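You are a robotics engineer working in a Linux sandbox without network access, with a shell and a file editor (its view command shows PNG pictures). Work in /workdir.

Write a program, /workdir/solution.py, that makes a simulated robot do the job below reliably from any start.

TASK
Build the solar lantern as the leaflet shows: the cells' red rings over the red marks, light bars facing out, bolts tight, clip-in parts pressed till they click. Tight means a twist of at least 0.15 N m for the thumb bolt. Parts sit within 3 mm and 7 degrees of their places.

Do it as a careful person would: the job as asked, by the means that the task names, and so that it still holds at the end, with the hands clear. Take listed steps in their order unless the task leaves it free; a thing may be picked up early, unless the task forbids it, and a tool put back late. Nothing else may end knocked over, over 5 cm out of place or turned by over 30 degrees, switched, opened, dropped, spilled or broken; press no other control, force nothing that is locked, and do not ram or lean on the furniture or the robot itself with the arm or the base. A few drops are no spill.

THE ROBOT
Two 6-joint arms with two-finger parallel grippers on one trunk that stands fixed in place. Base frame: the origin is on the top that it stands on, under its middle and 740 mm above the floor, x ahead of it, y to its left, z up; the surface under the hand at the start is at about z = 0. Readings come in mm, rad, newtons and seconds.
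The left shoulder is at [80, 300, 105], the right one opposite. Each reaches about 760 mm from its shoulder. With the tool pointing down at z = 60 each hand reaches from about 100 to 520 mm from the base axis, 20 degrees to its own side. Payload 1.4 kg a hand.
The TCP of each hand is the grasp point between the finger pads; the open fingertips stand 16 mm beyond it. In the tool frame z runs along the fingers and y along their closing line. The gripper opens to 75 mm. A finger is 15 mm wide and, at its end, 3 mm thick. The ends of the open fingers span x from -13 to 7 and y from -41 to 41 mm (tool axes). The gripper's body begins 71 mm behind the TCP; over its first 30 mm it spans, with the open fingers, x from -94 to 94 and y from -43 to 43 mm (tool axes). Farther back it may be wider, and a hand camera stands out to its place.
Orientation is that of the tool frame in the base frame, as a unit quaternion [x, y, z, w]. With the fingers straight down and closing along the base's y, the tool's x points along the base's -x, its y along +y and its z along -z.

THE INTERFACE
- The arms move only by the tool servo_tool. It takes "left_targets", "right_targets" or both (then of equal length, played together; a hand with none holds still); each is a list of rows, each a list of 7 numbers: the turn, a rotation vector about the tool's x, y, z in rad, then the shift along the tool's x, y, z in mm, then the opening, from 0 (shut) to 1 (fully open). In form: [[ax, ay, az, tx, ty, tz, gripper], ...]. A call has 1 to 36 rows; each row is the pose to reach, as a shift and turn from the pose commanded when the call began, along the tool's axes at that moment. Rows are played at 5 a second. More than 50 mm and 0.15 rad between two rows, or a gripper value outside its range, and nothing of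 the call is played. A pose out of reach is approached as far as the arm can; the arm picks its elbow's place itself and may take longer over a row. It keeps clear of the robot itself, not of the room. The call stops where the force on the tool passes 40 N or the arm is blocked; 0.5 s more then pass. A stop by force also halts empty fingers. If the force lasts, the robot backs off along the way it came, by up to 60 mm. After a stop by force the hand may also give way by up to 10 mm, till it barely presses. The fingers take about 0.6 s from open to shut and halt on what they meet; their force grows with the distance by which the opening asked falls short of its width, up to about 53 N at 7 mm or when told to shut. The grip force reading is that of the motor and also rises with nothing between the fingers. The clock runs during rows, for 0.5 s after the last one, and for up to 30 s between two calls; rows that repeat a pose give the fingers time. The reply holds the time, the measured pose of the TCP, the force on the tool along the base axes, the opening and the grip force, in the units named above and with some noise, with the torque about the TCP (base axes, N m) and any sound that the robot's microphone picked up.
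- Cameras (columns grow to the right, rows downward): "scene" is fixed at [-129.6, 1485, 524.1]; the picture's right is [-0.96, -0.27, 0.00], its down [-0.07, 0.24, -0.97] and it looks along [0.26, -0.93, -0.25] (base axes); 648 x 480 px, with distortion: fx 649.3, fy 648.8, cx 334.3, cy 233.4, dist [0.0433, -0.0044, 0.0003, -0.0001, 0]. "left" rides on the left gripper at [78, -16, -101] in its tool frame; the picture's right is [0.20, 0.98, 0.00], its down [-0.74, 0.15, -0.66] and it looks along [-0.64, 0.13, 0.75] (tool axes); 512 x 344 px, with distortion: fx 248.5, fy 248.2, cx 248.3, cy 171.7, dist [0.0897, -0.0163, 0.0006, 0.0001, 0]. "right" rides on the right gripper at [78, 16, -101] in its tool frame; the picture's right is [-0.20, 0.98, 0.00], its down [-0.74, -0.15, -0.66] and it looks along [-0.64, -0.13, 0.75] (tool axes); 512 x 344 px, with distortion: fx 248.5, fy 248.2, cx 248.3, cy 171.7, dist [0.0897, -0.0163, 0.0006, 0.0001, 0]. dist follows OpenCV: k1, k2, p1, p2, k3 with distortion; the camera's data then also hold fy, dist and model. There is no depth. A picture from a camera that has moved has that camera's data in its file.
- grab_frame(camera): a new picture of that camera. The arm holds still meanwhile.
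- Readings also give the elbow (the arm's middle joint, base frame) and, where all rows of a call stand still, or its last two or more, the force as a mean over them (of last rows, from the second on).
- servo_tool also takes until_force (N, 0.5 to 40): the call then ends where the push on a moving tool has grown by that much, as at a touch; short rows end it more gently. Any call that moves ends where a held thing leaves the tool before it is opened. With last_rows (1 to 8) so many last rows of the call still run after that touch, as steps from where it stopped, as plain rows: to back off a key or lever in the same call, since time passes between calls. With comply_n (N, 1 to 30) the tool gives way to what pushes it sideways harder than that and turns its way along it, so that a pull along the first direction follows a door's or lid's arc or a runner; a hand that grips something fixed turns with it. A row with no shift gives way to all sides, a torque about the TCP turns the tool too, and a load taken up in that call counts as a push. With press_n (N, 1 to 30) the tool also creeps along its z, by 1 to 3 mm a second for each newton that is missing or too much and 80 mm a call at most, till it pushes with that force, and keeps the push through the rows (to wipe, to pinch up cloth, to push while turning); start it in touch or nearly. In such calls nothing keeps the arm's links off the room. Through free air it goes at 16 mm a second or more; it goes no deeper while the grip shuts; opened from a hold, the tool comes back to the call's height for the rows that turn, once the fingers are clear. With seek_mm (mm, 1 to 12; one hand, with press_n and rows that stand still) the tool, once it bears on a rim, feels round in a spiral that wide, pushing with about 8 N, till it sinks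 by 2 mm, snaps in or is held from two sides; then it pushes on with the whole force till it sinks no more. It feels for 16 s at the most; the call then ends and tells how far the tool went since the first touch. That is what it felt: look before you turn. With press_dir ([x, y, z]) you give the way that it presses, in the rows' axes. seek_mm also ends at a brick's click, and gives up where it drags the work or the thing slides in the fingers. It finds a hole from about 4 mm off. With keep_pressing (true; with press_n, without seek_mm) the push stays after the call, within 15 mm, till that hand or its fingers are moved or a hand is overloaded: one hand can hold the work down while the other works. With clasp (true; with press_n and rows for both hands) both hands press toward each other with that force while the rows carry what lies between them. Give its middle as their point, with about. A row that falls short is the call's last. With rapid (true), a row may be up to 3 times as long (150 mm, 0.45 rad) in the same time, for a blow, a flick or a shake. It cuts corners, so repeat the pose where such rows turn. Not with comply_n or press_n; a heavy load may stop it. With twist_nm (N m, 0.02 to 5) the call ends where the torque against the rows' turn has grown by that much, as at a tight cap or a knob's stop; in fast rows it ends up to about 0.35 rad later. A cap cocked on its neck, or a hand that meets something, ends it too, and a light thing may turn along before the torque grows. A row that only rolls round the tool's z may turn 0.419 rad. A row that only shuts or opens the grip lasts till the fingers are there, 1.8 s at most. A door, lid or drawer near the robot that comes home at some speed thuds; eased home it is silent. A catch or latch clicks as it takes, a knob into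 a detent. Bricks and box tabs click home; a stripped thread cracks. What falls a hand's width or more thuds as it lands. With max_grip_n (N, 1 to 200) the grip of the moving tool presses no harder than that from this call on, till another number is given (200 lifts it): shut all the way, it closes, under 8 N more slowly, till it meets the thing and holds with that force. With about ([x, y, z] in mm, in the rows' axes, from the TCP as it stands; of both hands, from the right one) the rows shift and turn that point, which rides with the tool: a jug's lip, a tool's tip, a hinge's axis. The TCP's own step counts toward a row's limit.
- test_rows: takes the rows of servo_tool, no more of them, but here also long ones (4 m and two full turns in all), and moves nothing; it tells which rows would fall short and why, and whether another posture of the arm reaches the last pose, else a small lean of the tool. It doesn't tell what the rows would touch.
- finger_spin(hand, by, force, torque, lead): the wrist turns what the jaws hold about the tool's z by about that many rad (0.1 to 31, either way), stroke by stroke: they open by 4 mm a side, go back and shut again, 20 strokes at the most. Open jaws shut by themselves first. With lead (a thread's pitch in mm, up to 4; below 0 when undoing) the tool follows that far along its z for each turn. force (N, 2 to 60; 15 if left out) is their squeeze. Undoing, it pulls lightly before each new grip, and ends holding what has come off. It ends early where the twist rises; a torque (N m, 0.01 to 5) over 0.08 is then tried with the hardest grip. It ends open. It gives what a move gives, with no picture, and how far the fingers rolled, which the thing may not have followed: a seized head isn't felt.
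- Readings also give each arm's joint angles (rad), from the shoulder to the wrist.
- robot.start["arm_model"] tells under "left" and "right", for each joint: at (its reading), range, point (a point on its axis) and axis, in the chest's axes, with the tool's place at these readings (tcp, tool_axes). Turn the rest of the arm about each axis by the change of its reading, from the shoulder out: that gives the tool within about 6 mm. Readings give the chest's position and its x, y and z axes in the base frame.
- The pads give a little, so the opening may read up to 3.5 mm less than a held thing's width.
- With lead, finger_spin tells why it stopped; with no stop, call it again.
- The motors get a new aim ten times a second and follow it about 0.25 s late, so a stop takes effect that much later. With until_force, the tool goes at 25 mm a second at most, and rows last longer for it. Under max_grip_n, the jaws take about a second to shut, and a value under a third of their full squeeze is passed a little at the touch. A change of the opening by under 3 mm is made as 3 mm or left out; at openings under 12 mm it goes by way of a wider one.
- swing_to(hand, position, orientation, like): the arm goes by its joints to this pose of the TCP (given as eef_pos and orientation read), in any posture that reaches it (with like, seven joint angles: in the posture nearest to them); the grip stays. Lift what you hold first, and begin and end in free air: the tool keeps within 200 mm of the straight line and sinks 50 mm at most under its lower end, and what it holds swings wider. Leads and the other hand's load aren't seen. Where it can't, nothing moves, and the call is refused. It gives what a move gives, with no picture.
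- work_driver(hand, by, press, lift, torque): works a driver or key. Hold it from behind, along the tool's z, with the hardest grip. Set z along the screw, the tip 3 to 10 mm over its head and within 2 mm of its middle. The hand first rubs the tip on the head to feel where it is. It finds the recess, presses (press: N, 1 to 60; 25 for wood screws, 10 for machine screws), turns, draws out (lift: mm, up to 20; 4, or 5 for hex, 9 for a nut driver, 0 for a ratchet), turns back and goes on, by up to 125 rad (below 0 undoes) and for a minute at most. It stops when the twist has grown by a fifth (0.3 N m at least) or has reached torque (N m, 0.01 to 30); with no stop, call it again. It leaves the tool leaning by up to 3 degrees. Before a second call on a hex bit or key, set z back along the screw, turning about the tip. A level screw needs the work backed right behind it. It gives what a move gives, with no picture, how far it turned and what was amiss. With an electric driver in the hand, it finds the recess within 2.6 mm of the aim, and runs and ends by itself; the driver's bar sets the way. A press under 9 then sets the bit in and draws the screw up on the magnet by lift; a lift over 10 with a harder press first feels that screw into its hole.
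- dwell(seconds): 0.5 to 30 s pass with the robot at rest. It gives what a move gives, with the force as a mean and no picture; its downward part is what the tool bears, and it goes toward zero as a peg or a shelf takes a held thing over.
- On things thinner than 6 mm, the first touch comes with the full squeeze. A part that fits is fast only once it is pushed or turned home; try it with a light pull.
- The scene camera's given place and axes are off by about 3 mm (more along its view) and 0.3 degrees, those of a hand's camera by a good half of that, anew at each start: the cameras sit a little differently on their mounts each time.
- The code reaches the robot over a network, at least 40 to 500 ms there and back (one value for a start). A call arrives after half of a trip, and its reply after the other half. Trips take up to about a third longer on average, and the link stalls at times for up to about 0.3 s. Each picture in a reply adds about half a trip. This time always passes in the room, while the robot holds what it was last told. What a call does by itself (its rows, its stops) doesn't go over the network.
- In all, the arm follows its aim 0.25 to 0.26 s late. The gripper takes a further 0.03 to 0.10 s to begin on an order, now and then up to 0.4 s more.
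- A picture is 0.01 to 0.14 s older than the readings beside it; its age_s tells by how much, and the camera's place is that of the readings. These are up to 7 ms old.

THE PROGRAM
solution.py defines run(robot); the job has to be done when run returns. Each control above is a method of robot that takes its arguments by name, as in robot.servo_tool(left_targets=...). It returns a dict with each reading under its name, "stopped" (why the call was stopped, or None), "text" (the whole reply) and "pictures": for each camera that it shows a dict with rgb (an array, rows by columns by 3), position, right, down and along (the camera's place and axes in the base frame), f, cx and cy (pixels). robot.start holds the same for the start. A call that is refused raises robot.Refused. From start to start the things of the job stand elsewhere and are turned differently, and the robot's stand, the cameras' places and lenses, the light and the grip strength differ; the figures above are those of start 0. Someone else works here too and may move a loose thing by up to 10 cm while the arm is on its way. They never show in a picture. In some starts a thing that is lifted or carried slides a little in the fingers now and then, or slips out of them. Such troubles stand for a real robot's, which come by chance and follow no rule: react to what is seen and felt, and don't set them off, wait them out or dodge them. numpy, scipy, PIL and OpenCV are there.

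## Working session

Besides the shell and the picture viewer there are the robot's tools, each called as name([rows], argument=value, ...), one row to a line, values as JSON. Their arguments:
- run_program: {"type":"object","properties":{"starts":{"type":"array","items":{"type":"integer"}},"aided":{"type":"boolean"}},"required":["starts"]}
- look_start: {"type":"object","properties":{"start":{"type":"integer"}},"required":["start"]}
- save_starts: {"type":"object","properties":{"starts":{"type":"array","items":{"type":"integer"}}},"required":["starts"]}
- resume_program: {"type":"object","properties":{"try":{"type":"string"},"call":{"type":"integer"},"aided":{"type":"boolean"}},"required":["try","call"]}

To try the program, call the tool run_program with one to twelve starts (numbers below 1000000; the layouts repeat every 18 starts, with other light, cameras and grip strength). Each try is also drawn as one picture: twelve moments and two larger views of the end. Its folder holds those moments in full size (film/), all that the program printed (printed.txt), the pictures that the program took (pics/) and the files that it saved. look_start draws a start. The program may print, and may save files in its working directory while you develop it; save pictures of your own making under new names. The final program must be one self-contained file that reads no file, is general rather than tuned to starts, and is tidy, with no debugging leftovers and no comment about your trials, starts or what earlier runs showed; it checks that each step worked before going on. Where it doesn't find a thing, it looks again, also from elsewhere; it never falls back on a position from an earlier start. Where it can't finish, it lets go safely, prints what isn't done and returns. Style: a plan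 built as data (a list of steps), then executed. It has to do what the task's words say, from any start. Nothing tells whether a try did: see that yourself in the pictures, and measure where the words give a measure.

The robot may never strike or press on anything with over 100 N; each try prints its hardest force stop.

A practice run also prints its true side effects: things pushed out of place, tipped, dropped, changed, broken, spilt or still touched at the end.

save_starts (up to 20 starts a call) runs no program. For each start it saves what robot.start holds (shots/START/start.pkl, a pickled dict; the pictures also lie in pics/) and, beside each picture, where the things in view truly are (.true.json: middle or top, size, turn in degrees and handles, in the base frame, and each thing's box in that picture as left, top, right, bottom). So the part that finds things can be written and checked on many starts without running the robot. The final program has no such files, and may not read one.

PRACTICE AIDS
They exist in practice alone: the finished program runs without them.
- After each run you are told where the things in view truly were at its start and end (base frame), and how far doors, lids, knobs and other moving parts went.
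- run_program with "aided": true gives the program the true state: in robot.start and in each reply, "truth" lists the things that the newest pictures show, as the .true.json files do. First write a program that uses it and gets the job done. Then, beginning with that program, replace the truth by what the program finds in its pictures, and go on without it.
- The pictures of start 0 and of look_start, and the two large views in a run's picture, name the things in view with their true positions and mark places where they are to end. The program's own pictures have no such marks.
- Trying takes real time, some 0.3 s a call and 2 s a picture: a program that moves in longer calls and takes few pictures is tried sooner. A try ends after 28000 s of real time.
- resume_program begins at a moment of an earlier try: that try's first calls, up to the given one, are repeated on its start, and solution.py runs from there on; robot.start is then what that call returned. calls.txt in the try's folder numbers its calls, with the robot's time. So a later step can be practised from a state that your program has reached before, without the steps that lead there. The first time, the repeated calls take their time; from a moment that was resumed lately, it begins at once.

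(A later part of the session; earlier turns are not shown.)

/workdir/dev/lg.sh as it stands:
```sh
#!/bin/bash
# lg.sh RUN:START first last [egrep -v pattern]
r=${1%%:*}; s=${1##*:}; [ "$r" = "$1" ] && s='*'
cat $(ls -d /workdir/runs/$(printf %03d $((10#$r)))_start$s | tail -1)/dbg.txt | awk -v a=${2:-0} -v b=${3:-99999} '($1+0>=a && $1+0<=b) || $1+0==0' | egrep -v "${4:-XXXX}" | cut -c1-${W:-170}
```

run_program(starts=[27,29,32,35,20,21,22,23,24,26], aided=true)

```text
start 27: the program ran to its end; ended at 2397 s after 923 calls; force stops 0; side effects: none; picture: runs/027_start27/film.png
truly, at the start (base frame, mm): lantern foot middle [365.0, 296.0, 10.0], turned 157.0 degrees; dimmer board middle [265.0, 494.0, 37.0], turned -90.0 degrees; lantern deck middle [416.0, 613.0, 20.0], turned -82.0 degrees; lamp core middle [173.0, 419.0, 19.0], turned -19.0 degrees; light bar middle [322.0, 132.0, 29.0], turned -64.0 degrees; light bar middle [340.0, 94.0, 29.0], turned -64.0 degrees; light bar middle [359.0, 56.0, 29.0], turned -64.0 degrees; light bar middle [378.0, 19.0, 29.0], turned -64.0 degrees; lantern globe middle [136.0, 41.0, 37.0], turned 23.0 degrees; mirror disc middle [222.0, 124.0, 9.0], turned 48.0 degrees; lantern pillar middle [458.0, 192.0, 54.0], turned -92.0 degrees; lantern pillar middle [456.0, 144.0, 54.0], turned -92.0 degrees; lantern roof middle [558.0, 497.0, 8.0], turned -70.0 degrees; lantern cell middle [251.0, 570.0, 16.0], turned -90.0 degrees; lantern cell middle [287.0, 570.0, 16.0], turned 90.0 degrees; dimmer knob middle [401.0, 441.0, 8.0], turned 94.0 degrees
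truly, at the end (base frame, mm): lantern foot middle [252.0, 229.0, 10.0], turned 161.0 degrees; lantern deck middle [251.0, 230.0, 35.0], turned 161.0 degrees; lamp core middle [252.0, 230.0, 59.0], turned -109.0 degrees; light bar middle [248.0, 220.0, 70.0], turned 160.0 degrees; lantern globe middle [251.0, 229.0, 72.0], turned 68.0 degrees; mirror disc middle [251.0, 229.0, 109.0], turned 25.0 degrees; lantern pillar middle [308.0, 210.0, 79.0], turned -94.0 degrees; lantern pillar middle [195.0, 249.0, 79.0], turned 10.0 degrees; lantern roof middle [560.0, 676.0, 8.0], turned -92.0 degrees; dimmer knob middle [215.0, 241.0, 44.0], turned 8.0 degrees; port stopper middle [287.0, 217.0, 37.0], turned 161.0 degrees; wide solar panel middle [335.0, 569.0, 22.0], turned -90.0 degrees; lantern handle middle [123.0, 562.0, 7.0], turned -166.0 degrees; lantern parts holder middle [297.0, 517.0, 10.0], turned -90.0 degrees; reflector cup middle [459.0, -326.0, 38.0], turned -90.0 degrees; torch lens middle [459.0, -376.0, 26.0], turned -90.0 degrees
light bar 1: the bar does not go in; trying again
light bar 1: the bar does not lie in the fingers as planned; trying again
light bar 1: the bar does not lie in the fingers as planned; trying again
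light bar 1: the bar does not lie in the fingers as planned; trying again
light bar 1: the bar does not lie in the fingers as planned; trying again
light bar 1: the bar does not lie in the fingers as planned; trying again
light bar 3: the bar does not lie in the fingers as planned; trying again
light bar 3: the bar is not in its place; trying again
Stopped: no hand can bring the roof to its place
Not done: roof, thumb bolt 1, thumb bolt 2, tightening thumb bolt 1, tightening thumb bolt 2, solar panel, handle

start 29: the program ran to its end; ended at 2139 s after 926 calls; force stops 0; side effects: none; picture: runs/027_start29/film.png
truly, at the start (base frame, mm): lantern foot middle [290.0, 21.0, 10.0], turned 1.0 degrees; dimmer board middle [265.0, 206.0, 37.0], turned -87.0 degrees; lantern deck middle [422.0, 198.0, 20.0], turned -90.0 degrees; lamp core middle [415.0, 85.0, 19.0], turned -52.0 degrees; light bar middle [337.0, -159.0, 29.0], turned -90.0 degrees; light bar middle [336.0, -201.0, 29.0], turned -90.0 degrees; light bar middle [336.0, -243.0, 29.0], turned -90.0 degrees; light bar middle [336.0, -285.0, 29.0], turned -90.0 degrees; lantern globe middle [106.0, -71.0, 37.0], turned 133.0 degrees; mirror disc middle [186.0, -317.0, 9.0], turned -113.0 degrees; lantern pillar middle [447.0, -80.0, 54.0], turned -84.0 degrees; lantern pillar middle [452.0, -128.0, 54.0], turned -84.0 degrees; lantern roof middle [507.0, 214.0, 8.0], turned -92.0 degrees; lantern cell middle [247.0, 281.0, 16.0], turned -87.0 degrees; lantern cell middle [283.0, 283.0, 16.0], turned 93.0 degrees; dimmer knob middle [382.0, -55.0, 8.0], turned -15.0 degrees
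truly, at the end (base frame, mm): lantern foot middle [290.0, 22.0, 10.0], turned -1.0 degrees; lantern deck middle [290.0, 22.0, 35.0], turned -1.0 degrees; lamp core middle [290.0, 22.0, 59.0], turned -91.0 degrees; light bar middle [290.0, 33.0, 70.0], turned 179.0 degrees; light bar middle [279.0, 22.0, 70.0], turned -91.0 degrees; lantern globe middle [290.0, 22.0, 72.0], turned -46.0 degrees; mirror disc middle [290.0, 22.0, 109.0], turned -123.0 degrees; lantern pillar middle [230.0, 23.0, 79.0], turned -61.0 degrees; lantern pillar middle [350.0, 21.0, 79.0], turned 74.0 degrees; lantern roof middle [290.0, 22.0, 125.0], turned -1.0 degrees; dimmer knob middle [328.0, 22.0, 44.0], turned 21.0 degrees; port stopper middle [252.0, 23.0, 37.0], turned 178.0 degrees; thumb bolt middle [230.0, 23.0, 77.0], turned -72.0 degrees; thumb bolt middle [350.0, 21.0, 77.0], turned -87.0 degrees; wide solar panel middle [290.0, 22.0, 133.0], turned -1.0 degrees; lantern handle middle [290.0, 22.0, 150.0], turned 179.0 degrees
The lantern is built.

start 32: the program ran to its end; ended at 2316 s after 1004 calls; force stops 0; side effects: none; picture: runs/027_start32/film.png
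truly, at the start (base frame, mm): lantern foot middle [276.0, -85.0, 10.0], turned -88.0 degrees; dimmer board middle [265.0, 94.0, 37.0], turned -90.0 degrees; lantern deck middle [421.0, 63.0, 20.0], turned 82.0 degrees; lamp core middle [119.0, -144.0, 19.0], turned -88.0 degrees; light bar middle [380.0, -188.0, 29.0], turned -101.0 degrees; light bar middle [372.0, -229.0, 29.0], turned -101.0 degrees; light bar middle [364.0, -271.0, 29.0], turned -101.0 degrees; light bar middle [356.0, -312.0, 29.0], turned -101.0 degrees; lantern globe middle [381.0, -90.0, 37.0], turned -120.0 degrees; mirror disc middle [235.0, -408.0, 9.0], turned 85.0 degrees; lantern pillar middle [458.0, -252.0, 54.0], turned -78.0 degrees; lantern pillar middle [468.0, -299.0, 54.0], turned -78.0 degrees; lantern roof middle [506.0, 65.0, 8.0], turned -92.0 degrees; lantern cell middle [251.0, 170.0, 16.0], turned -90.0 degrees; lantern cell middle [287.0, 170.0, 16.0], turned 90.0 degrees; dimmer knob middle [145.0, 121.0, 8.0], turned 102.0 degrees
truly, at the end (base frame, mm): lantern foot middle [237.0, -110.0, 10.0], turned -39.0 degrees; lantern deck middle [236.0, -110.0, 35.0], turned -39.0 degrees; lamp core middle [236.0, -109.0, 59.0], turned 51.0 degrees; light bar middle [229.0, -118.0, 70.0], turned -39.0 degrees; light bar middle [245.0, -116.0, 70.0], turned 51.0 degrees; light bar middle [243.0, -101.0, 70.0], turned 141.0 degrees; light bar middle [228.0, -102.0, 70.0], turned -129.0 degrees; lantern globe middle [237.0, -109.0, 72.0], turned -103.0 degrees; mirror disc middle [237.0, -109.0, 109.0], turned 142.0 degrees; lantern pillar middle [190.0, -72.0, 79.0], turned -39.0 degrees; lantern pillar middle [283.0, -148.0, 79.0], turned 80.0 degrees; lantern roof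 middle [236.0, -110.0, 125.0], turned -39.0 degrees; dimmer knob middle [266.0, -134.0, 44.0], turned 92.0 degrees; port stopper middle [207.0, -86.0, 37.0], turned 140.0 degrees; thumb bolt middle [190.0, -72.0, 77.0], turned -26.0 degrees; thumb bolt middle [283.0, -147.0, 77.0], turned -54.0 degrees
mirror disc: the disc is not where it was; trying again
The lantern is built.

start 35: the program ran to its end; ended at 2346 s after 1100 calls; force stops 0; side effects: none; picture: runs/027_start35/film.png
truly, at the start (base frame, mm): lantern foot middle [201.0, -207.0, 10.0], turned -10.0 degrees; dimmer board middle [265.0, 94.0, 37.0], turned -90.0 degrees; lantern deck middle [454.0, 147.0, 20.0], turned -72.0 degrees; lamp core middle [419.0, -80.0, 19.0], turned -97.0 degrees; light bar middle [332.0, -235.0, 29.0], turned -85.0 degrees; light bar middle [335.0, -277.0, 29.0], turned -85.0 degrees; light bar middle [338.0, -319.0, 29.0], turned -85.0 degrees; light bar middle [342.0, -361.0, 29.0], turned -85.0 degrees; lantern pillar middle [457.0, -200.0, 54.0], turned -91.0 degrees; lantern pillar middle [456.0, -248.0, 54.0], turned -91.0 degrees; lantern roof middle [488.0, -76.0, 8.0], turned -92.0 degrees; lantern cell middle [251.0, 170.0, 16.0], turned -90.0 degrees; lantern cell middle [287.0, 170.0, 16.0], turned 90.0 degrees; port stopper middle [146.0, -88.0, 6.0], turned 79.0 degrees; thumb bolt middle [455.0, -299.0, 74.0], turned -91.0 degrees; thumb bolt middle [454.0, -351.0, 74.0], turned -91.0 degrees
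truly, at the end (base frame, mm): lantern foot middle [228.0, -183.0, 10.0], turned 12.0 degrees; lantern deck middle [228.0, -183.0, 35.0], turned 12.0 degrees; lamp core middle [228.0, -182.0, 59.0], turned -168.0 degrees; light bar middle [239.0, -180.0, 70.0], turned 101.0 degrees; light bar middle [226.0, -172.0, 70.0], turned -168.0 degrees; light bar middle [218.0, -184.0, 70.0], turned -78.0 degrees; lantern globe middle [228.0, -182.0, 72.0], turned -127.0 degrees; mirror disc middle [229.0, -182.0, 109.0], turned 116.0 degrees; lantern pillar middle [170.0, -195.0, 79.0], turned -91.0 degrees; lantern pillar middle [287.0, -170.0, 79.0], turned -153.0 degrees; lantern roof middle [228.0, -183.0, 125.0], turned -168.0 degrees; port stopper middle [191.0, -191.0, 37.0], turned -166.0 degrees; thumb bolt middle [170.0, -196.0, 77.0], turned -178.0 degrees; thumb bolt middle [287.0, -170.0, 77.0], turned -98.0 degrees; wide solar panel middle [228.0, -183.0, 133.0], turned -168.0 degrees; lantern handle middle [228.0, -183.0, 150.0], turned 12.0 degrees
thumb bolt 1: the bolt does not go in; trying again
tightening thumb bolt 1: the fingers missed the bolt; trying again
handle: the handle is not where it was; trying again
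The lantern is built.

start 20: the program did not end by itself; ended at 448 s after 236 calls; force stops 0; side effects: none; picture: runs/027_start20/film.png
truly, at the start (base frame, mm): lantern foot middle [380.0, 12.0, 10.0], turned 96.0 degrees; dimmer board middle [232.0, 219.0, 37.0], turned -92.0 degrees; lantern deck middle [382.0, 273.0, 20.0], turned -90.0 degrees; lamp core middle [239.0, -283.0, 19.0], turned -25.0 degrees; light bar middle [404.0, -160.0, 29.0], turned -90.0 degrees; light bar middle [404.0, -202.0, 29.0], turned -90.0 degrees; light bar middle [404.0, -244.0, 29.0], turned -90.0 degrees; light bar middle [404.0, -286.0, 29.0], turned -90.0 degrees; lantern globe middle [233.0, -179.0, 37.0], turned 76.0 degrees; mirror disc middle [332.0, -315.0, 9.0], turned 169.0 degrees; lantern pillar middle [492.0, -113.0, 54.0], turned -91.0 degrees; lantern pillar middle [491.0, -161.0, 54.0], turned -91.0 degrees; lantern roof middle [501.0, 150.0, 8.0], turned -88.0 degrees; lantern cell middle [221.0, 296.0, 16.0], turned -92.0 degrees; lantern cell middle [257.0, 294.0, 16.0], turned 88.0 degrees; dimmer knob middle [446.0, 21.0, 8.0], turned 119.0 degrees
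truly, at the end (base frame, mm): lantern foot middle [376.0, -41.0, 10.0], turned -20.0 degrees; dimmer board middle [411.0, -54.0, 29.0], turned -20.0 degrees; lantern deck middle [376.0, -41.0, 35.0], turned -20.0 degrees; lamp core middle [239.0, -283.0, 19.0], turned -25.0 degrees; light bar middle [404.0, -160.0, 29.0], turned -90.0 degrees; light bar middle [404.0, -202.0, 29.0], turned -90.0 degrees; light bar middle [404.0, -244.0, 29.0], turned -90.0 degrees; light bar middle [404.0, -286.0, 29.0], turned -90.0 degrees; lantern globe middle [233.0, -179.0, 37.0], turned 76.0 degrees; mirror disc middle [332.0, -315.0, 9.0], turned 169.0 degrees; lantern pillar middle [492.0, -113.0, 54.0], turned -91.0 degrees; lantern pillar middle [491.0, -161.0, 54.0], turned -91.0 degrees; lantern roof middle [501.0, 150.0, 8.0], turned -88.0 degrees; dimmer knob middle [504.0, 18.0, 8.0], turned 121.0 degrees; port stopper middle [340.0, -28.0, 37.0], turned 159.0 degrees; thumb bolt middle [492.0, -212.0, 74.0], turned -91.0 degrees
dimmer knob: the knob is not where it was; trying again

start 21: the program ran to its end; ended at 2672 s after 988 calls; force stops 0; side effects: none; picture: runs/027_start21/film.png
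truly, at the start (base frame, mm): lantern foot middle [328.0, -99.0, 10.0], turned -167.0 degrees; dimmer board middle [257.0, 109.0, 37.0], turned -92.0 degrees; lantern deck middle [412.0, 170.0, 20.0], turned -88.0 degrees; lamp core middle [190.0, -77.0, 19.0], turned -72.0 degrees; light bar middle [336.0, -197.0, 29.0], turned -97.0 degrees; light bar middle [332.0, -239.0, 29.0], turned -97.0 degrees; light bar middle [327.0, -281.0, 29.0], turned -97.0 degrees; light bar middle [322.0, -322.0, 29.0], turned -97.0 degrees; lantern globe middle [333.0, -410.0, 37.0], turned 34.0 degrees; mirror disc middle [456.0, -4.0, 9.0], turned -53.0 degrees; lantern pillar middle [482.0, -216.0, 54.0], turned -95.0 degrees; lantern pillar middle [477.0, -264.0, 54.0], turned -95.0 degrees; lantern roof middle [505.0, 133.0, 8.0], turned -89.0 degrees; lantern cell middle [246.0, 185.0, 16.0], turned -92.0 degrees; lantern cell middle [282.0, 184.0, 16.0], turned 88.0 degrees; dimmer knob middle [189.0, 5.0, 8.0], turned 141.0 degrees
truly, at the end (base frame, mm): lantern foot middle [280.0, -86.0, 10.0], turned -70.0 degrees; lantern deck middle [280.0, -86.0, 35.0], turned -69.0 degrees; lamp core middle [281.0, -86.0, 59.0], turned -69.0 degrees; light bar middle [277.0, -75.0, 70.0], turned -160.0 degrees; lantern globe middle [281.0, -86.0, 72.0], turned 85.0 degrees; lantern pillar middle [259.0, -30.0, 79.0], turned -84.0 degrees; lantern roof middle [280.0, -86.0, 125.0], turned -70.0 degrees; thumb bolt middle [259.0, -30.0, 77.0], turned -85.0 degrees; thumb bolt middle [301.0, -142.0, 77.0], turned -85.0 degrees; wide solar panel middle [280.0, -86.0, 133.0], turned -71.0 degrees; lantern handle middle [280.0, -86.0, 150.0], turned -70.0 degrees; light bar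 holder middle [329.0, -260.0, 9.0], turned -97.0 degrees; green torch shell middle [358.0, -501.0, 11.0], turned -2.0 degrees; bolt holder middle [475.0, -291.0, 16.0], turned -95.0 degrees; lantern parts holder middle [290.0, 132.0, 10.0], turned -92.0 degrees; torch cell middle [423.0, -597.0, 18.0], turned 90.0 degrees
deck: the deck is not where it was; trying again
tightening thumb bolt 2: the lantern is not where it was; trying again
The lantern is built.

start 22: the program ran to its end; ended at 2537 s after 1043 calls; force stops 0; side effects: none; picture: runs/027_start22/film.png
truly, at the start (base frame, mm): lantern foot middle [308.0, -71.0, 10.0], turned -28.0 degrees; dimmer board middle [217.0, 139.0, 37.0], turned -122.0 degrees; lantern deck middle [428.0, 118.0, 20.0], turned -92.0 degrees; lamp core middle [217.0, -223.0, 19.0], turned 69.0 degrees; light bar middle [370.0, -186.0, 29.0], turned -90.0 degrees; light bar middle [369.0, -228.0, 29.0], turned -90.0 degrees; light bar middle [369.0, -270.0, 29.0], turned -90.0 degrees; light bar middle [369.0, -312.0, 29.0], turned -90.0 degrees; mirror disc middle [177.0, -85.0, 9.0], turned -56.0 degrees; lantern pillar middle [478.0, -142.0, 54.0], turned -90.0 degrees; lantern pillar middle [477.0, -190.0, 54.0], turned -90.0 degrees; lantern roof middle [509.0, 105.0, 8.0], turned -90.0 degrees; lantern cell middle [246.0, 211.0, 16.0], turned -122.0 degrees; lantern cell middle [276.0, 192.0, 16.0], turned 58.0 degrees; dimmer knob middle [453.0, -350.0, 8.0], turned 58.0 degrees; port stopper middle [445.0, 245.0, 6.0], turned 37.0 degrees
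truly, at the end (base frame, mm): lantern foot middle [309.0, -72.0, 10.0], turned -27.0 degrees; lantern deck middle [309.0, -73.0, 35.0], turned -27.0 degrees; lamp core middle [308.0, -73.0, 59.0], turned 153.0 degrees; light bar middle [303.0, -82.0, 70.0], turned -27.0 degrees; light bar middle [318.0, -78.0, 70.0], turned 63.0 degrees; light bar middle [313.0, -63.0, 70.0], turned 153.0 degrees; light bar middle [299.0, -68.0, 70.0], turned -117.0 degrees; lantern globe middle [308.0, -73.0, 72.0], turned -123.0 degrees; mirror disc middle [308.0, -73.0, 109.0], turned 1.0 degrees; lantern pillar middle [255.0, -45.0, 79.0], turned -57.0 degrees; lantern pillar middle [362.0, -100.0, 79.0], turned -178.0 degrees; lantern roof middle [308.0, -73.0, 125.0], turned -27.0 degrees; dimmer knob middle [342.0, -89.0, 44.0], turned -118.0 degrees; port stopper middle [275.0, -55.0, 37.0], turned 155.0 degrees; thumb bolt middle [255.0, -45.0, 77.0], turned -88.0 degrees; thumb bolt middle [362.0, -100.0, 77.0], turned -98.0 degrees
first cell: the cell slipped out of the fingers; trying again
first cell: the cell is not where it was; trying again
The lantern is built.

start 23: the program ran to its end; ended at 1047 s after 428 calls; force stops 0; side effects: none; picture: runs/027_start23/film.png
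truly, at the start (base frame, mm): lantern foot middle [421.0, 96.0, 10.0], turned 151.0 degrees; dimmer board middle [288.0, 326.0, 37.0], turned -85.0 degrees; lantern deck middle [241.0, 94.0, 20.0], turned -135.0 degrees; lamp core middle [398.0, 204.0, 19.0], turned 130.0 degrees; light bar middle [391.0, -43.0, 29.0], turned -102.0 degrees; light bar middle [383.0, -84.0, 29.0], turned -102.0 degrees; light bar middle [374.0, -126.0, 29.0], turned -102.0 degrees; light bar middle [366.0, -167.0, 29.0], turned -102.0 degrees; lantern globe middle [93.0, -104.0, 37.0], turned 87.0 degrees; mirror disc middle [280.0, -109.0, 9.0], turned -155.0 degrees; lantern pillar middle [499.0, -1.0, 54.0], turned -96.0 degrees; lantern pillar middle [494.0, -48.0, 54.0], turned -96.0 degrees; lantern roof middle [488.0, 250.0, 8.0], turned -106.0 degrees; lantern cell middle [267.0, 401.0, 16.0], turned -85.0 degrees; lantern cell middle [303.0, 404.0, 16.0], turned 95.0 degrees; dimmer knob middle [426.0, 418.0, 8.0], turned -160.0 degrees
truly, at the end (base frame, mm): lantern foot middle [374.0, 96.0, 10.0], turned 80.0 degrees; lantern deck middle [374.0, 96.0, 35.0], turned 81.0 degrees; lamp core middle [374.0, 96.0, 59.0], turned -11.0 degrees; light bar middle [248.0, 29.0, 29.0], turned -144.0 degrees; light bar middle [215.0, 4.0, 29.0], turned -142.0 degrees; light bar middle [182.0, -23.0, 29.0], turned -142.0 degrees; light bar middle [149.0, -49.0, 29.0], turned -142.0 degrees; lantern globe middle [93.0, -104.0, 37.0], turned 87.0 degrees; mirror disc middle [280.0, -109.0, 9.0], turned -155.0 degrees; lantern pillar middle [499.0, -1.0, 54.0], turned -96.0 degrees; lantern pillar middle [494.0, -48.0, 54.0], turned -96.0 degrees; lantern roof middle [488.0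, 250.0, 8.0], turned -106.0 degrees; dimmer knob middle [380.0, 134.0, 44.0], turned -164.0 degrees; port stopper middle [367.0, 59.0, 37.0], turned 80.0 degrees; thumb bolt middle [490.0, -99.0, 74.0], turned -96.0 degrees; thumb bolt middle [485.0, -151.0, 74.0], turned -96.0 degrees
port stopper: the stopper does not lie in the fingers as planned; trying again
port stopper: the stopper does not lie in the fingers as planned; trying again
light bar 1: the bar does not lie in the fingers as planned; trying again
light bar 1: the bar does not lie in the fingers as planned; trying again
light bar 1: the bar does not lie in the fingers as planned; trying again
light bar 1: the bar is not where it was; trying again
Stopped: no hand can bring the bar to its place
Not done: light bar 1, light bar 2, light bar 3, light bar 4, globe, mirror disc, pillar 1, pillar 2, roof, thumb bolt 1, thumb bolt 2, tightening thumb bolt 1, tightening thumb bolt 2, solar panel, handle

start 24: the program ran to its end; ended at 2504 s after 1060 calls; force stops 0; side effects: none; picture: runs/027_start24/film.png
truly, at the start (base frame, mm): lantern foot middle [319.0, -64.0, 10.0], turned -124.0 degrees; dimmer board middle [265.0, 94.0, 37.0], turned -90.0 degrees; lantern deck middle [427.0, 146.0, 20.0], turned -93.0 degrees; lamp core middle [405.0, -405.0, 19.0], turned 68.0 degrees; light bar middle [398.0, -187.0, 29.0], turned -99.0 degrees; light bar middle [391.0, -228.0, 29.0], turned -99.0 degrees; light bar middle [384.0, -270.0, 29.0], turned -99.0 degrees; light bar middle [377.0, -311.0, 29.0], turned -99.0 degrees; mirror disc middle [237.0, -203.0, 9.0], turned -4.0 degrees; lantern pillar middle [481.0, -191.0, 54.0], turned -95.0 degrees; lantern pillar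 middle [477.0, -239.0, 54.0], turned -95.0 degrees; lantern roof middle [505.0, 91.0, 8.0], turned -89.0 degrees; lantern cell middle [251.0, 170.0, 16.0], turned -90.0 degrees; lantern cell middle [287.0, 170.0, 16.0], turned 90.0 degrees; dimmer knob middle [316.0, -206.0, 8.0], turned 25.0 degrees; port stopper middle [437.0, -28.0, 6.0], turned 147.0 degrees
truly, at the end (base frame, mm): lantern foot middle [295.0, -73.0, 10.0], turned -39.0 degrees; lantern deck middle [295.0, -73.0, 35.0], turned -39.0 degrees; lamp core middle [295.0, -74.0, 59.0], turned 51.0 degrees; light bar middle [288.0, -82.0, 70.0], turned -39.0 degrees; light bar middle [303.0, -81.0, 70.0], turned 51.0 degrees; light bar middle [302.0, -65.0, 70.0], turned 141.0 degrees; light bar middle [287.0, -67.0, 70.0], turned -129.0 degrees; lantern globe middle [295.0, -73.0, 72.0], turned 19.0 degrees; mirror disc middle [295.0, -74.0, 109.0], turned -82.0 degrees; lantern pillar middle [248.0, -36.0, 79.0], turned -55.0 degrees; lantern pillar middle [342.0, -111.0, 79.0], turned 66.0 degrees; lantern roof middle [295.0, -73.0, 125.0], turned -39.0 degrees; dimmer knob middle [324.0, -97.0, 44.0], turned -27.0 degrees; port stopper middle [265.0, -50.0, 37.0], turned 141.0 degrees; thumb bolt middle [248.0, -36.0, 77.0], turned -80.0 degrees; thumb bolt middle [342.0, -111.0, 77.0], turned -106.0 degrees
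dimmer board: the fingers did not get hold of the board; trying again
roof: the roof does not go in; trying again
handle: the handle is not where it was; trying again
The lantern is built.

start 26: the program ran to its end; ended at 2988 s after 1119 calls; force stops 0; side effects: none; picture: runs/027_start26/film.png
truly, at the start (base frame, mm): lantern foot middle [195.0, -160.0, 10.0], turned -173.0 degrees; dimmer board middle [188.0, 114.0, 37.0], turned -76.0 degrees; lantern deck middle [380.0, 201.0, 20.0], turned -112.0 degrees; lamp core middle [244.0, -259.0, 19.0], turned -36.0 degrees; light bar middle [379.0, -108.0, 29.0], turned -95.0 degrees; light bar middle [375.0, -149.0, 29.0], turned -95.0 degrees; light bar middle [371.0, -191.0, 29.0], turned -95.0 degrees; light bar middle [367.0, -233.0, 29.0], turned -95.0 degrees; lantern globe middle [177.0, -33.0, 37.0], turned -167.0 degrees; mirror disc middle [320.0, -315.0, 9.0], turned 2.0 degrees; lantern pillar middle [495.0, -105.0, 54.0], turned -103.0 degrees; lantern pillar middle [484.0, -152.0, 54.0], turned -103.0 degrees; lantern roof middle [506.0, 191.0, 8.0], turned -88.0 degrees; lantern cell middle [157.0, 184.0, 16.0], turned -76.0 degrees; lantern cell middle [191.0, 193.0, 16.0], turned 104.0 degrees; dimmer knob middle [462.0, 7.0, 8.0], turned -22.0 degrees
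truly, at the end (base frame, mm): lantern foot middle [262.0, -118.0, 10.0], turned -36.0 degrees; lantern deck middle [262.0, -118.0, 35.0], turned -36.0 degrees; lamp core middle [262.0, -118.0, 59.0], turned 54.0 degrees; light bar middle [256.0, -127.0, 70.0], turned -36.0 degrees; light bar middle [271.0, -124.0, 70.0], turned 54.0 degrees; light bar middle [253.0, -112.0, 70.0], turned -126.0 degrees; lantern globe middle [262.0, -118.0, 72.0], turned -128.0 degrees; mirror disc middle [262.0, -118.0, 109.0], turned 31.0 degrees; lantern pillar middle [311.0, -154.0, 79.0], turned 162.0 degrees; lantern roof middle [262.0, -118.0, 125.0], turned -36.0 degrees; dimmer knob middle [293.0, -140.0, 44.0], turned -95.0 degrees; thumb bolt middle [214.0, -82.0, 77.0], turned -67.0 degrees; thumb bolt middle [311.0, -153.0, 77.0], turned -115.0 degrees; wide solar panel middle [264.0, -116.0, 134.0], turned -37.0 degrees; lantern handle middle [378.0, 36.0, 7.0], turned -134.0 degrees; green torch shell middle [358.0, -401.0, 11.0], turned -2.0 degrees
port stopper: the fingers did not get hold of the stopper; trying again
dimmer knob: the fingers did not get hold of the knob; trying again
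globe: the globe does not lie in the fingers as planned; trying again
roof: the roof does not lie in the fingers as planned; trying again
thumb bolt 1: the bolt does not lie in the fingers as planned; trying again
solar panel: the panel does not sit right; trying again
solar panel: the fingers did not get hold of the panel; trying again
Stopped: the panel is not to be found
Not done: solar panel, handle
```

```bash
cd /workdir; ls runs/027_start20; tail -5 runs/027_start20/printed.txt; W=200 dev/lg.sh 27:20 | tail -12; tail -3 runs/027_start20/calls.txt | cut -c1-200; dmesg 2>/dev/null | tail -3; cat /sys/fs/cgroup/memory.events /sys/fs/cgroup/memory.peak /sys/fs/cgroup/memory.max 2>/dev/null; df -h /workdir | tail -1
```

```text
calls.txt
dbg.txt
film
film.png
ov
pics
printed.txt
solution.py
st
dimmer knob: the knob is not where it was; trying again
227 push 22 [-0.4 0.5 -1.3]
230 clicked
230 STATE before dimmer knob t=923 cpu=161
230 take knob right c4.9 w15 | lean 6 x0 o33 c1.2 | lean 6 x0 o27 c1.0 true [504.0, 18.0, 8.0] yaw 121.0 tilt 0 (belief [444.8 16.2  7.5] 7) on foot [100.1 99.2  8. ]
232 see r knob 0.00
232 SETBACK the knob is not where it was
232 STATE before dimmer knob t=930 cpu=164
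232 LOCATE knob [444.8 16.2  7.5] true [504.0, 18.0, 8.0] yaw 121.0 tilt 0 (belief [444.8 16.2  7.5] 7) on foot [100.1 99.2  8. ]
234 find knob True true [504.0, 18.0, 8.0] yaw 121.0 tilt 0 (belief [501.1 15.7  7.7] 111) on foot [100.1 99.2  8. ] [-1. 0. 0.]
236 find knob True true [504.0, 18.0, 8.0] yaw 121.0 tilt 0 (belief [501.1 15.6  7.7] 110) on foot [100.1 99.2  8. ] [-1. -0. -0.]
236 relay knob True
236 NO RELAY
234 438.2 s grab_frame
235 447.4 s servo_tool
236 447.5 s grab_frame
/dev/vda        252G  8.0G   74G  10% /
```

```bash
cd /workdir; W=175 dev/lg.sh 27:23 | awk '/before light bar 1/{p=1} p' | grep -v "^[0-9]* see" | cut -c1-175 | head -50
```

```text
316 STATE before light bar 1 t=1364 cpu=234
316 take bar left c10.9 w3 | lean 8 x-8 o21 c4.3 | lean 0 x7 o15 c1.6 true [391.0, -43.0, 29.0] yaw -102.0 tilt 0 (belief [387.9 -51.  29. ] -102) on foot [-133.9 -40.9  29. ]
328 held w 2.1 true [390.0, -41.0, 61.0] yaw -102.0 tilt 7 (belief [388.2 -48.  60.2] -102) on foot [-132.1 -39.5  61. ]
334 SETBACK the bar does not lie in the fingers as planned
334 STATE before light bar 1 t=1411 cpu=238
348 SETBACK the bar does not lie in the fingers as planned
348 STATE before light bar 1 t=1513 cpu=244
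359 insert doubt 0.80
362 peck [0. 0.] -> [-2.1 -2.4 50. -1.4 1. -0.1] lowest 26.00
365 peck [-0.8 1.1] -> [-3.1 -1.9 49.3 -1.6 1.4 0.1] lowest 26.00
368 peck [-0.6 0.7] -> [-3.2 -1.7 48.6 -2.  1.6 1.4] lowest 26.00
373 peck [-0.2 2.7] -> [-1.4 -2. 49.4 -1.6 1.6 -1.6] lowest 26.00
376 peck [-1.8 1.8] -> [-0.7 -2.8 49.9 -1.6 0.9 1.9] lowest 26.00
379 peck [-0.2 1.3] -> [-0.5 -2.5 49.7 -1.5 1.2 -2.5] lowest 26.00
382 peck [-1.5 3.3] -> [1.6 -3.3 49.9 -2.1 1.1 2.3] lowest 26.00
386 SETBACK the bar does not lie in the fingers as planned
386 STATE before light bar 1 t=1674 cpu=250
386 hand over left 36 True
386 NO HANDOVER
386 hand over left 20 False
386 NO HANDOVER
386 put aside left bar
386 lay down left c0.5 w3 | - | lean 7 x0 o15 c0.5 [232.  27.3 28.2]
397 take bar right c6.4 w12 | lean 54 x0 o30 c1.1 | lean 53 x0 o24 c2.6 true [248.0, 29.0, 29.0] yaw -144.0 tilt 1 (belief [244.  23.6 26. ] -149) on foot [-87.9 112.5 29. ]
401 SETBACK the bar is not where it was
401 STATE before light bar 1 t=1745 cpu=259
401 LOCATE bar [244.  23.6 26. ] true [248.0, 29.0, 29.0] yaw -144.0 tilt 1 (belief [244.  23.6 26. ] -149) on foot [-87.9 112.5 29. ]
405 find bar True true [248.0, 29.0, 29.0] yaw -144.0 tilt 1 (belief [254.6 12.3 38.7] 40) on foot [-87.9 112.5 29. ] [0. -0.7 0.7]
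413 find bar True true [248.0, 29.0, 29.0] yaw -144.0 tilt 1 (belief [592.2 -267.1  1.6] 104) on foot [-87.9 112.5 29. ] [0. 1. 0.]
424 find bar True true [248.0, 29.0, 29.0] yaw -144.0 tilt 1 (belief [374.4 84.4 67.3] 61) on foot [-87.9 112.5 29. ] [0.2 -0.  1. ]
426 find bar True true [248.0, 29.0, 29.0] yaw -144.0 tilt 1 (belief [551.1 -75.5  1.6] 180) on foot [-87.9 112.5 29. ] [-0. 1. 0.]
426 relay bar True
426 NO RELAY
426 giving None
426 relay bar True
426 NO RELAY
426 giving None
426 relay bar False
426 NO RELAY
426 shove bar False
426 TROUBLE no hand can bring the bar to its place
428 STATE end t=1970 cpu=364
```

```bash
cd /workdir; wc -l src/*; ls runs | tail -15; cat dev/x_run.py; cat dev/mk.sh; cat dev/lg.sh
```

```text
   107 src/10_geom.py
   235 src/20_solids.py
   286 src/30_vision.py
   110 src/35_parts.py
   111 src/40_kinematics.py
   132 src/45_belief.py
   207 src/50_arm.py
   308 src/55_eyes.py
    77 src/57_clutter.py
   233 src/60_room.py
   280 src/65_grasps.py
    56 src/67_meetings.py
   219 src/70_bench.py
   183 src/75_hands.py
    53 src/78_sites.py
    25 src/80_plan.py
   196 src/83_fitting.py
   107 src/84_screwing.py
   299 src/85_build.py
     9 src/90_run.py
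  3233 total
026_start15
026_start16
026_start17
026_start2
026_start9
027_start20
027_start21
027_start22
027_start23
027_start24
027_start26
027_start27
027_start29
027_start32
027_start35
RESUME=None
plain_run,plain_init=run,Builder.__init__
QUICK=False
def quick():
    sweep=Screwing.sweep
    def few(s): s.n=getattr(s,'n',0)+1; return sweep(s) and s.n<2
    Screwing.sweep=few; Screwing.tighten=lambda s:True
def run(robot):
    if QUICK: quick()
    R=Rec(robot); patch()
    wrap_(Builder,'__init__',None,lambda c,r,s,robot:DBG.update(b=s))
    try:
        if RESUME:
            b=load_state(RESUME)
            while steps:=b.undone(PLAN): b.attempt(steps[0].name,b.do,steps[0])
            b.stand_back()
        else: plain_run(R)
    except Exception: dbg('CRASH',traceback.format_exc()); print(traceback.format_exc()[-600:])
    finally:
        R.save()
        if DBG['b']: keep_state(DBG['b'],'end')
#!/bin/bash
# builds solution.py from src and the given dev files
cd /workdir; python3 - "$@" <<'P'
import glob,sys
open('solution.py','w').write('\n\n'.join(open(f).read() for f in sorted(glob.glob('src/*.py'))+['dev/'+a+'.py' for a in sys.argv[1:]]))
P
python3 -m py_compile solution.py
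#!/bin/bash
# lg.sh RUN:START first last [egrep -v pattern]
r=${1%%:*}; s=${1##*:}; [ "$r" = "$1" ] && s='*'
cat $(ls -d /workdir/runs/$(printf %03d $((10#$r)))_start$s | tail -1)/dbg.txt | awk -v a=${2:-0} -v b=${3:-99999} '($1+0>=a && $1+0<=b) || $1+0==0' | egrep -v "${4:-XXXX}" | cut -c1-${W:-170}
```

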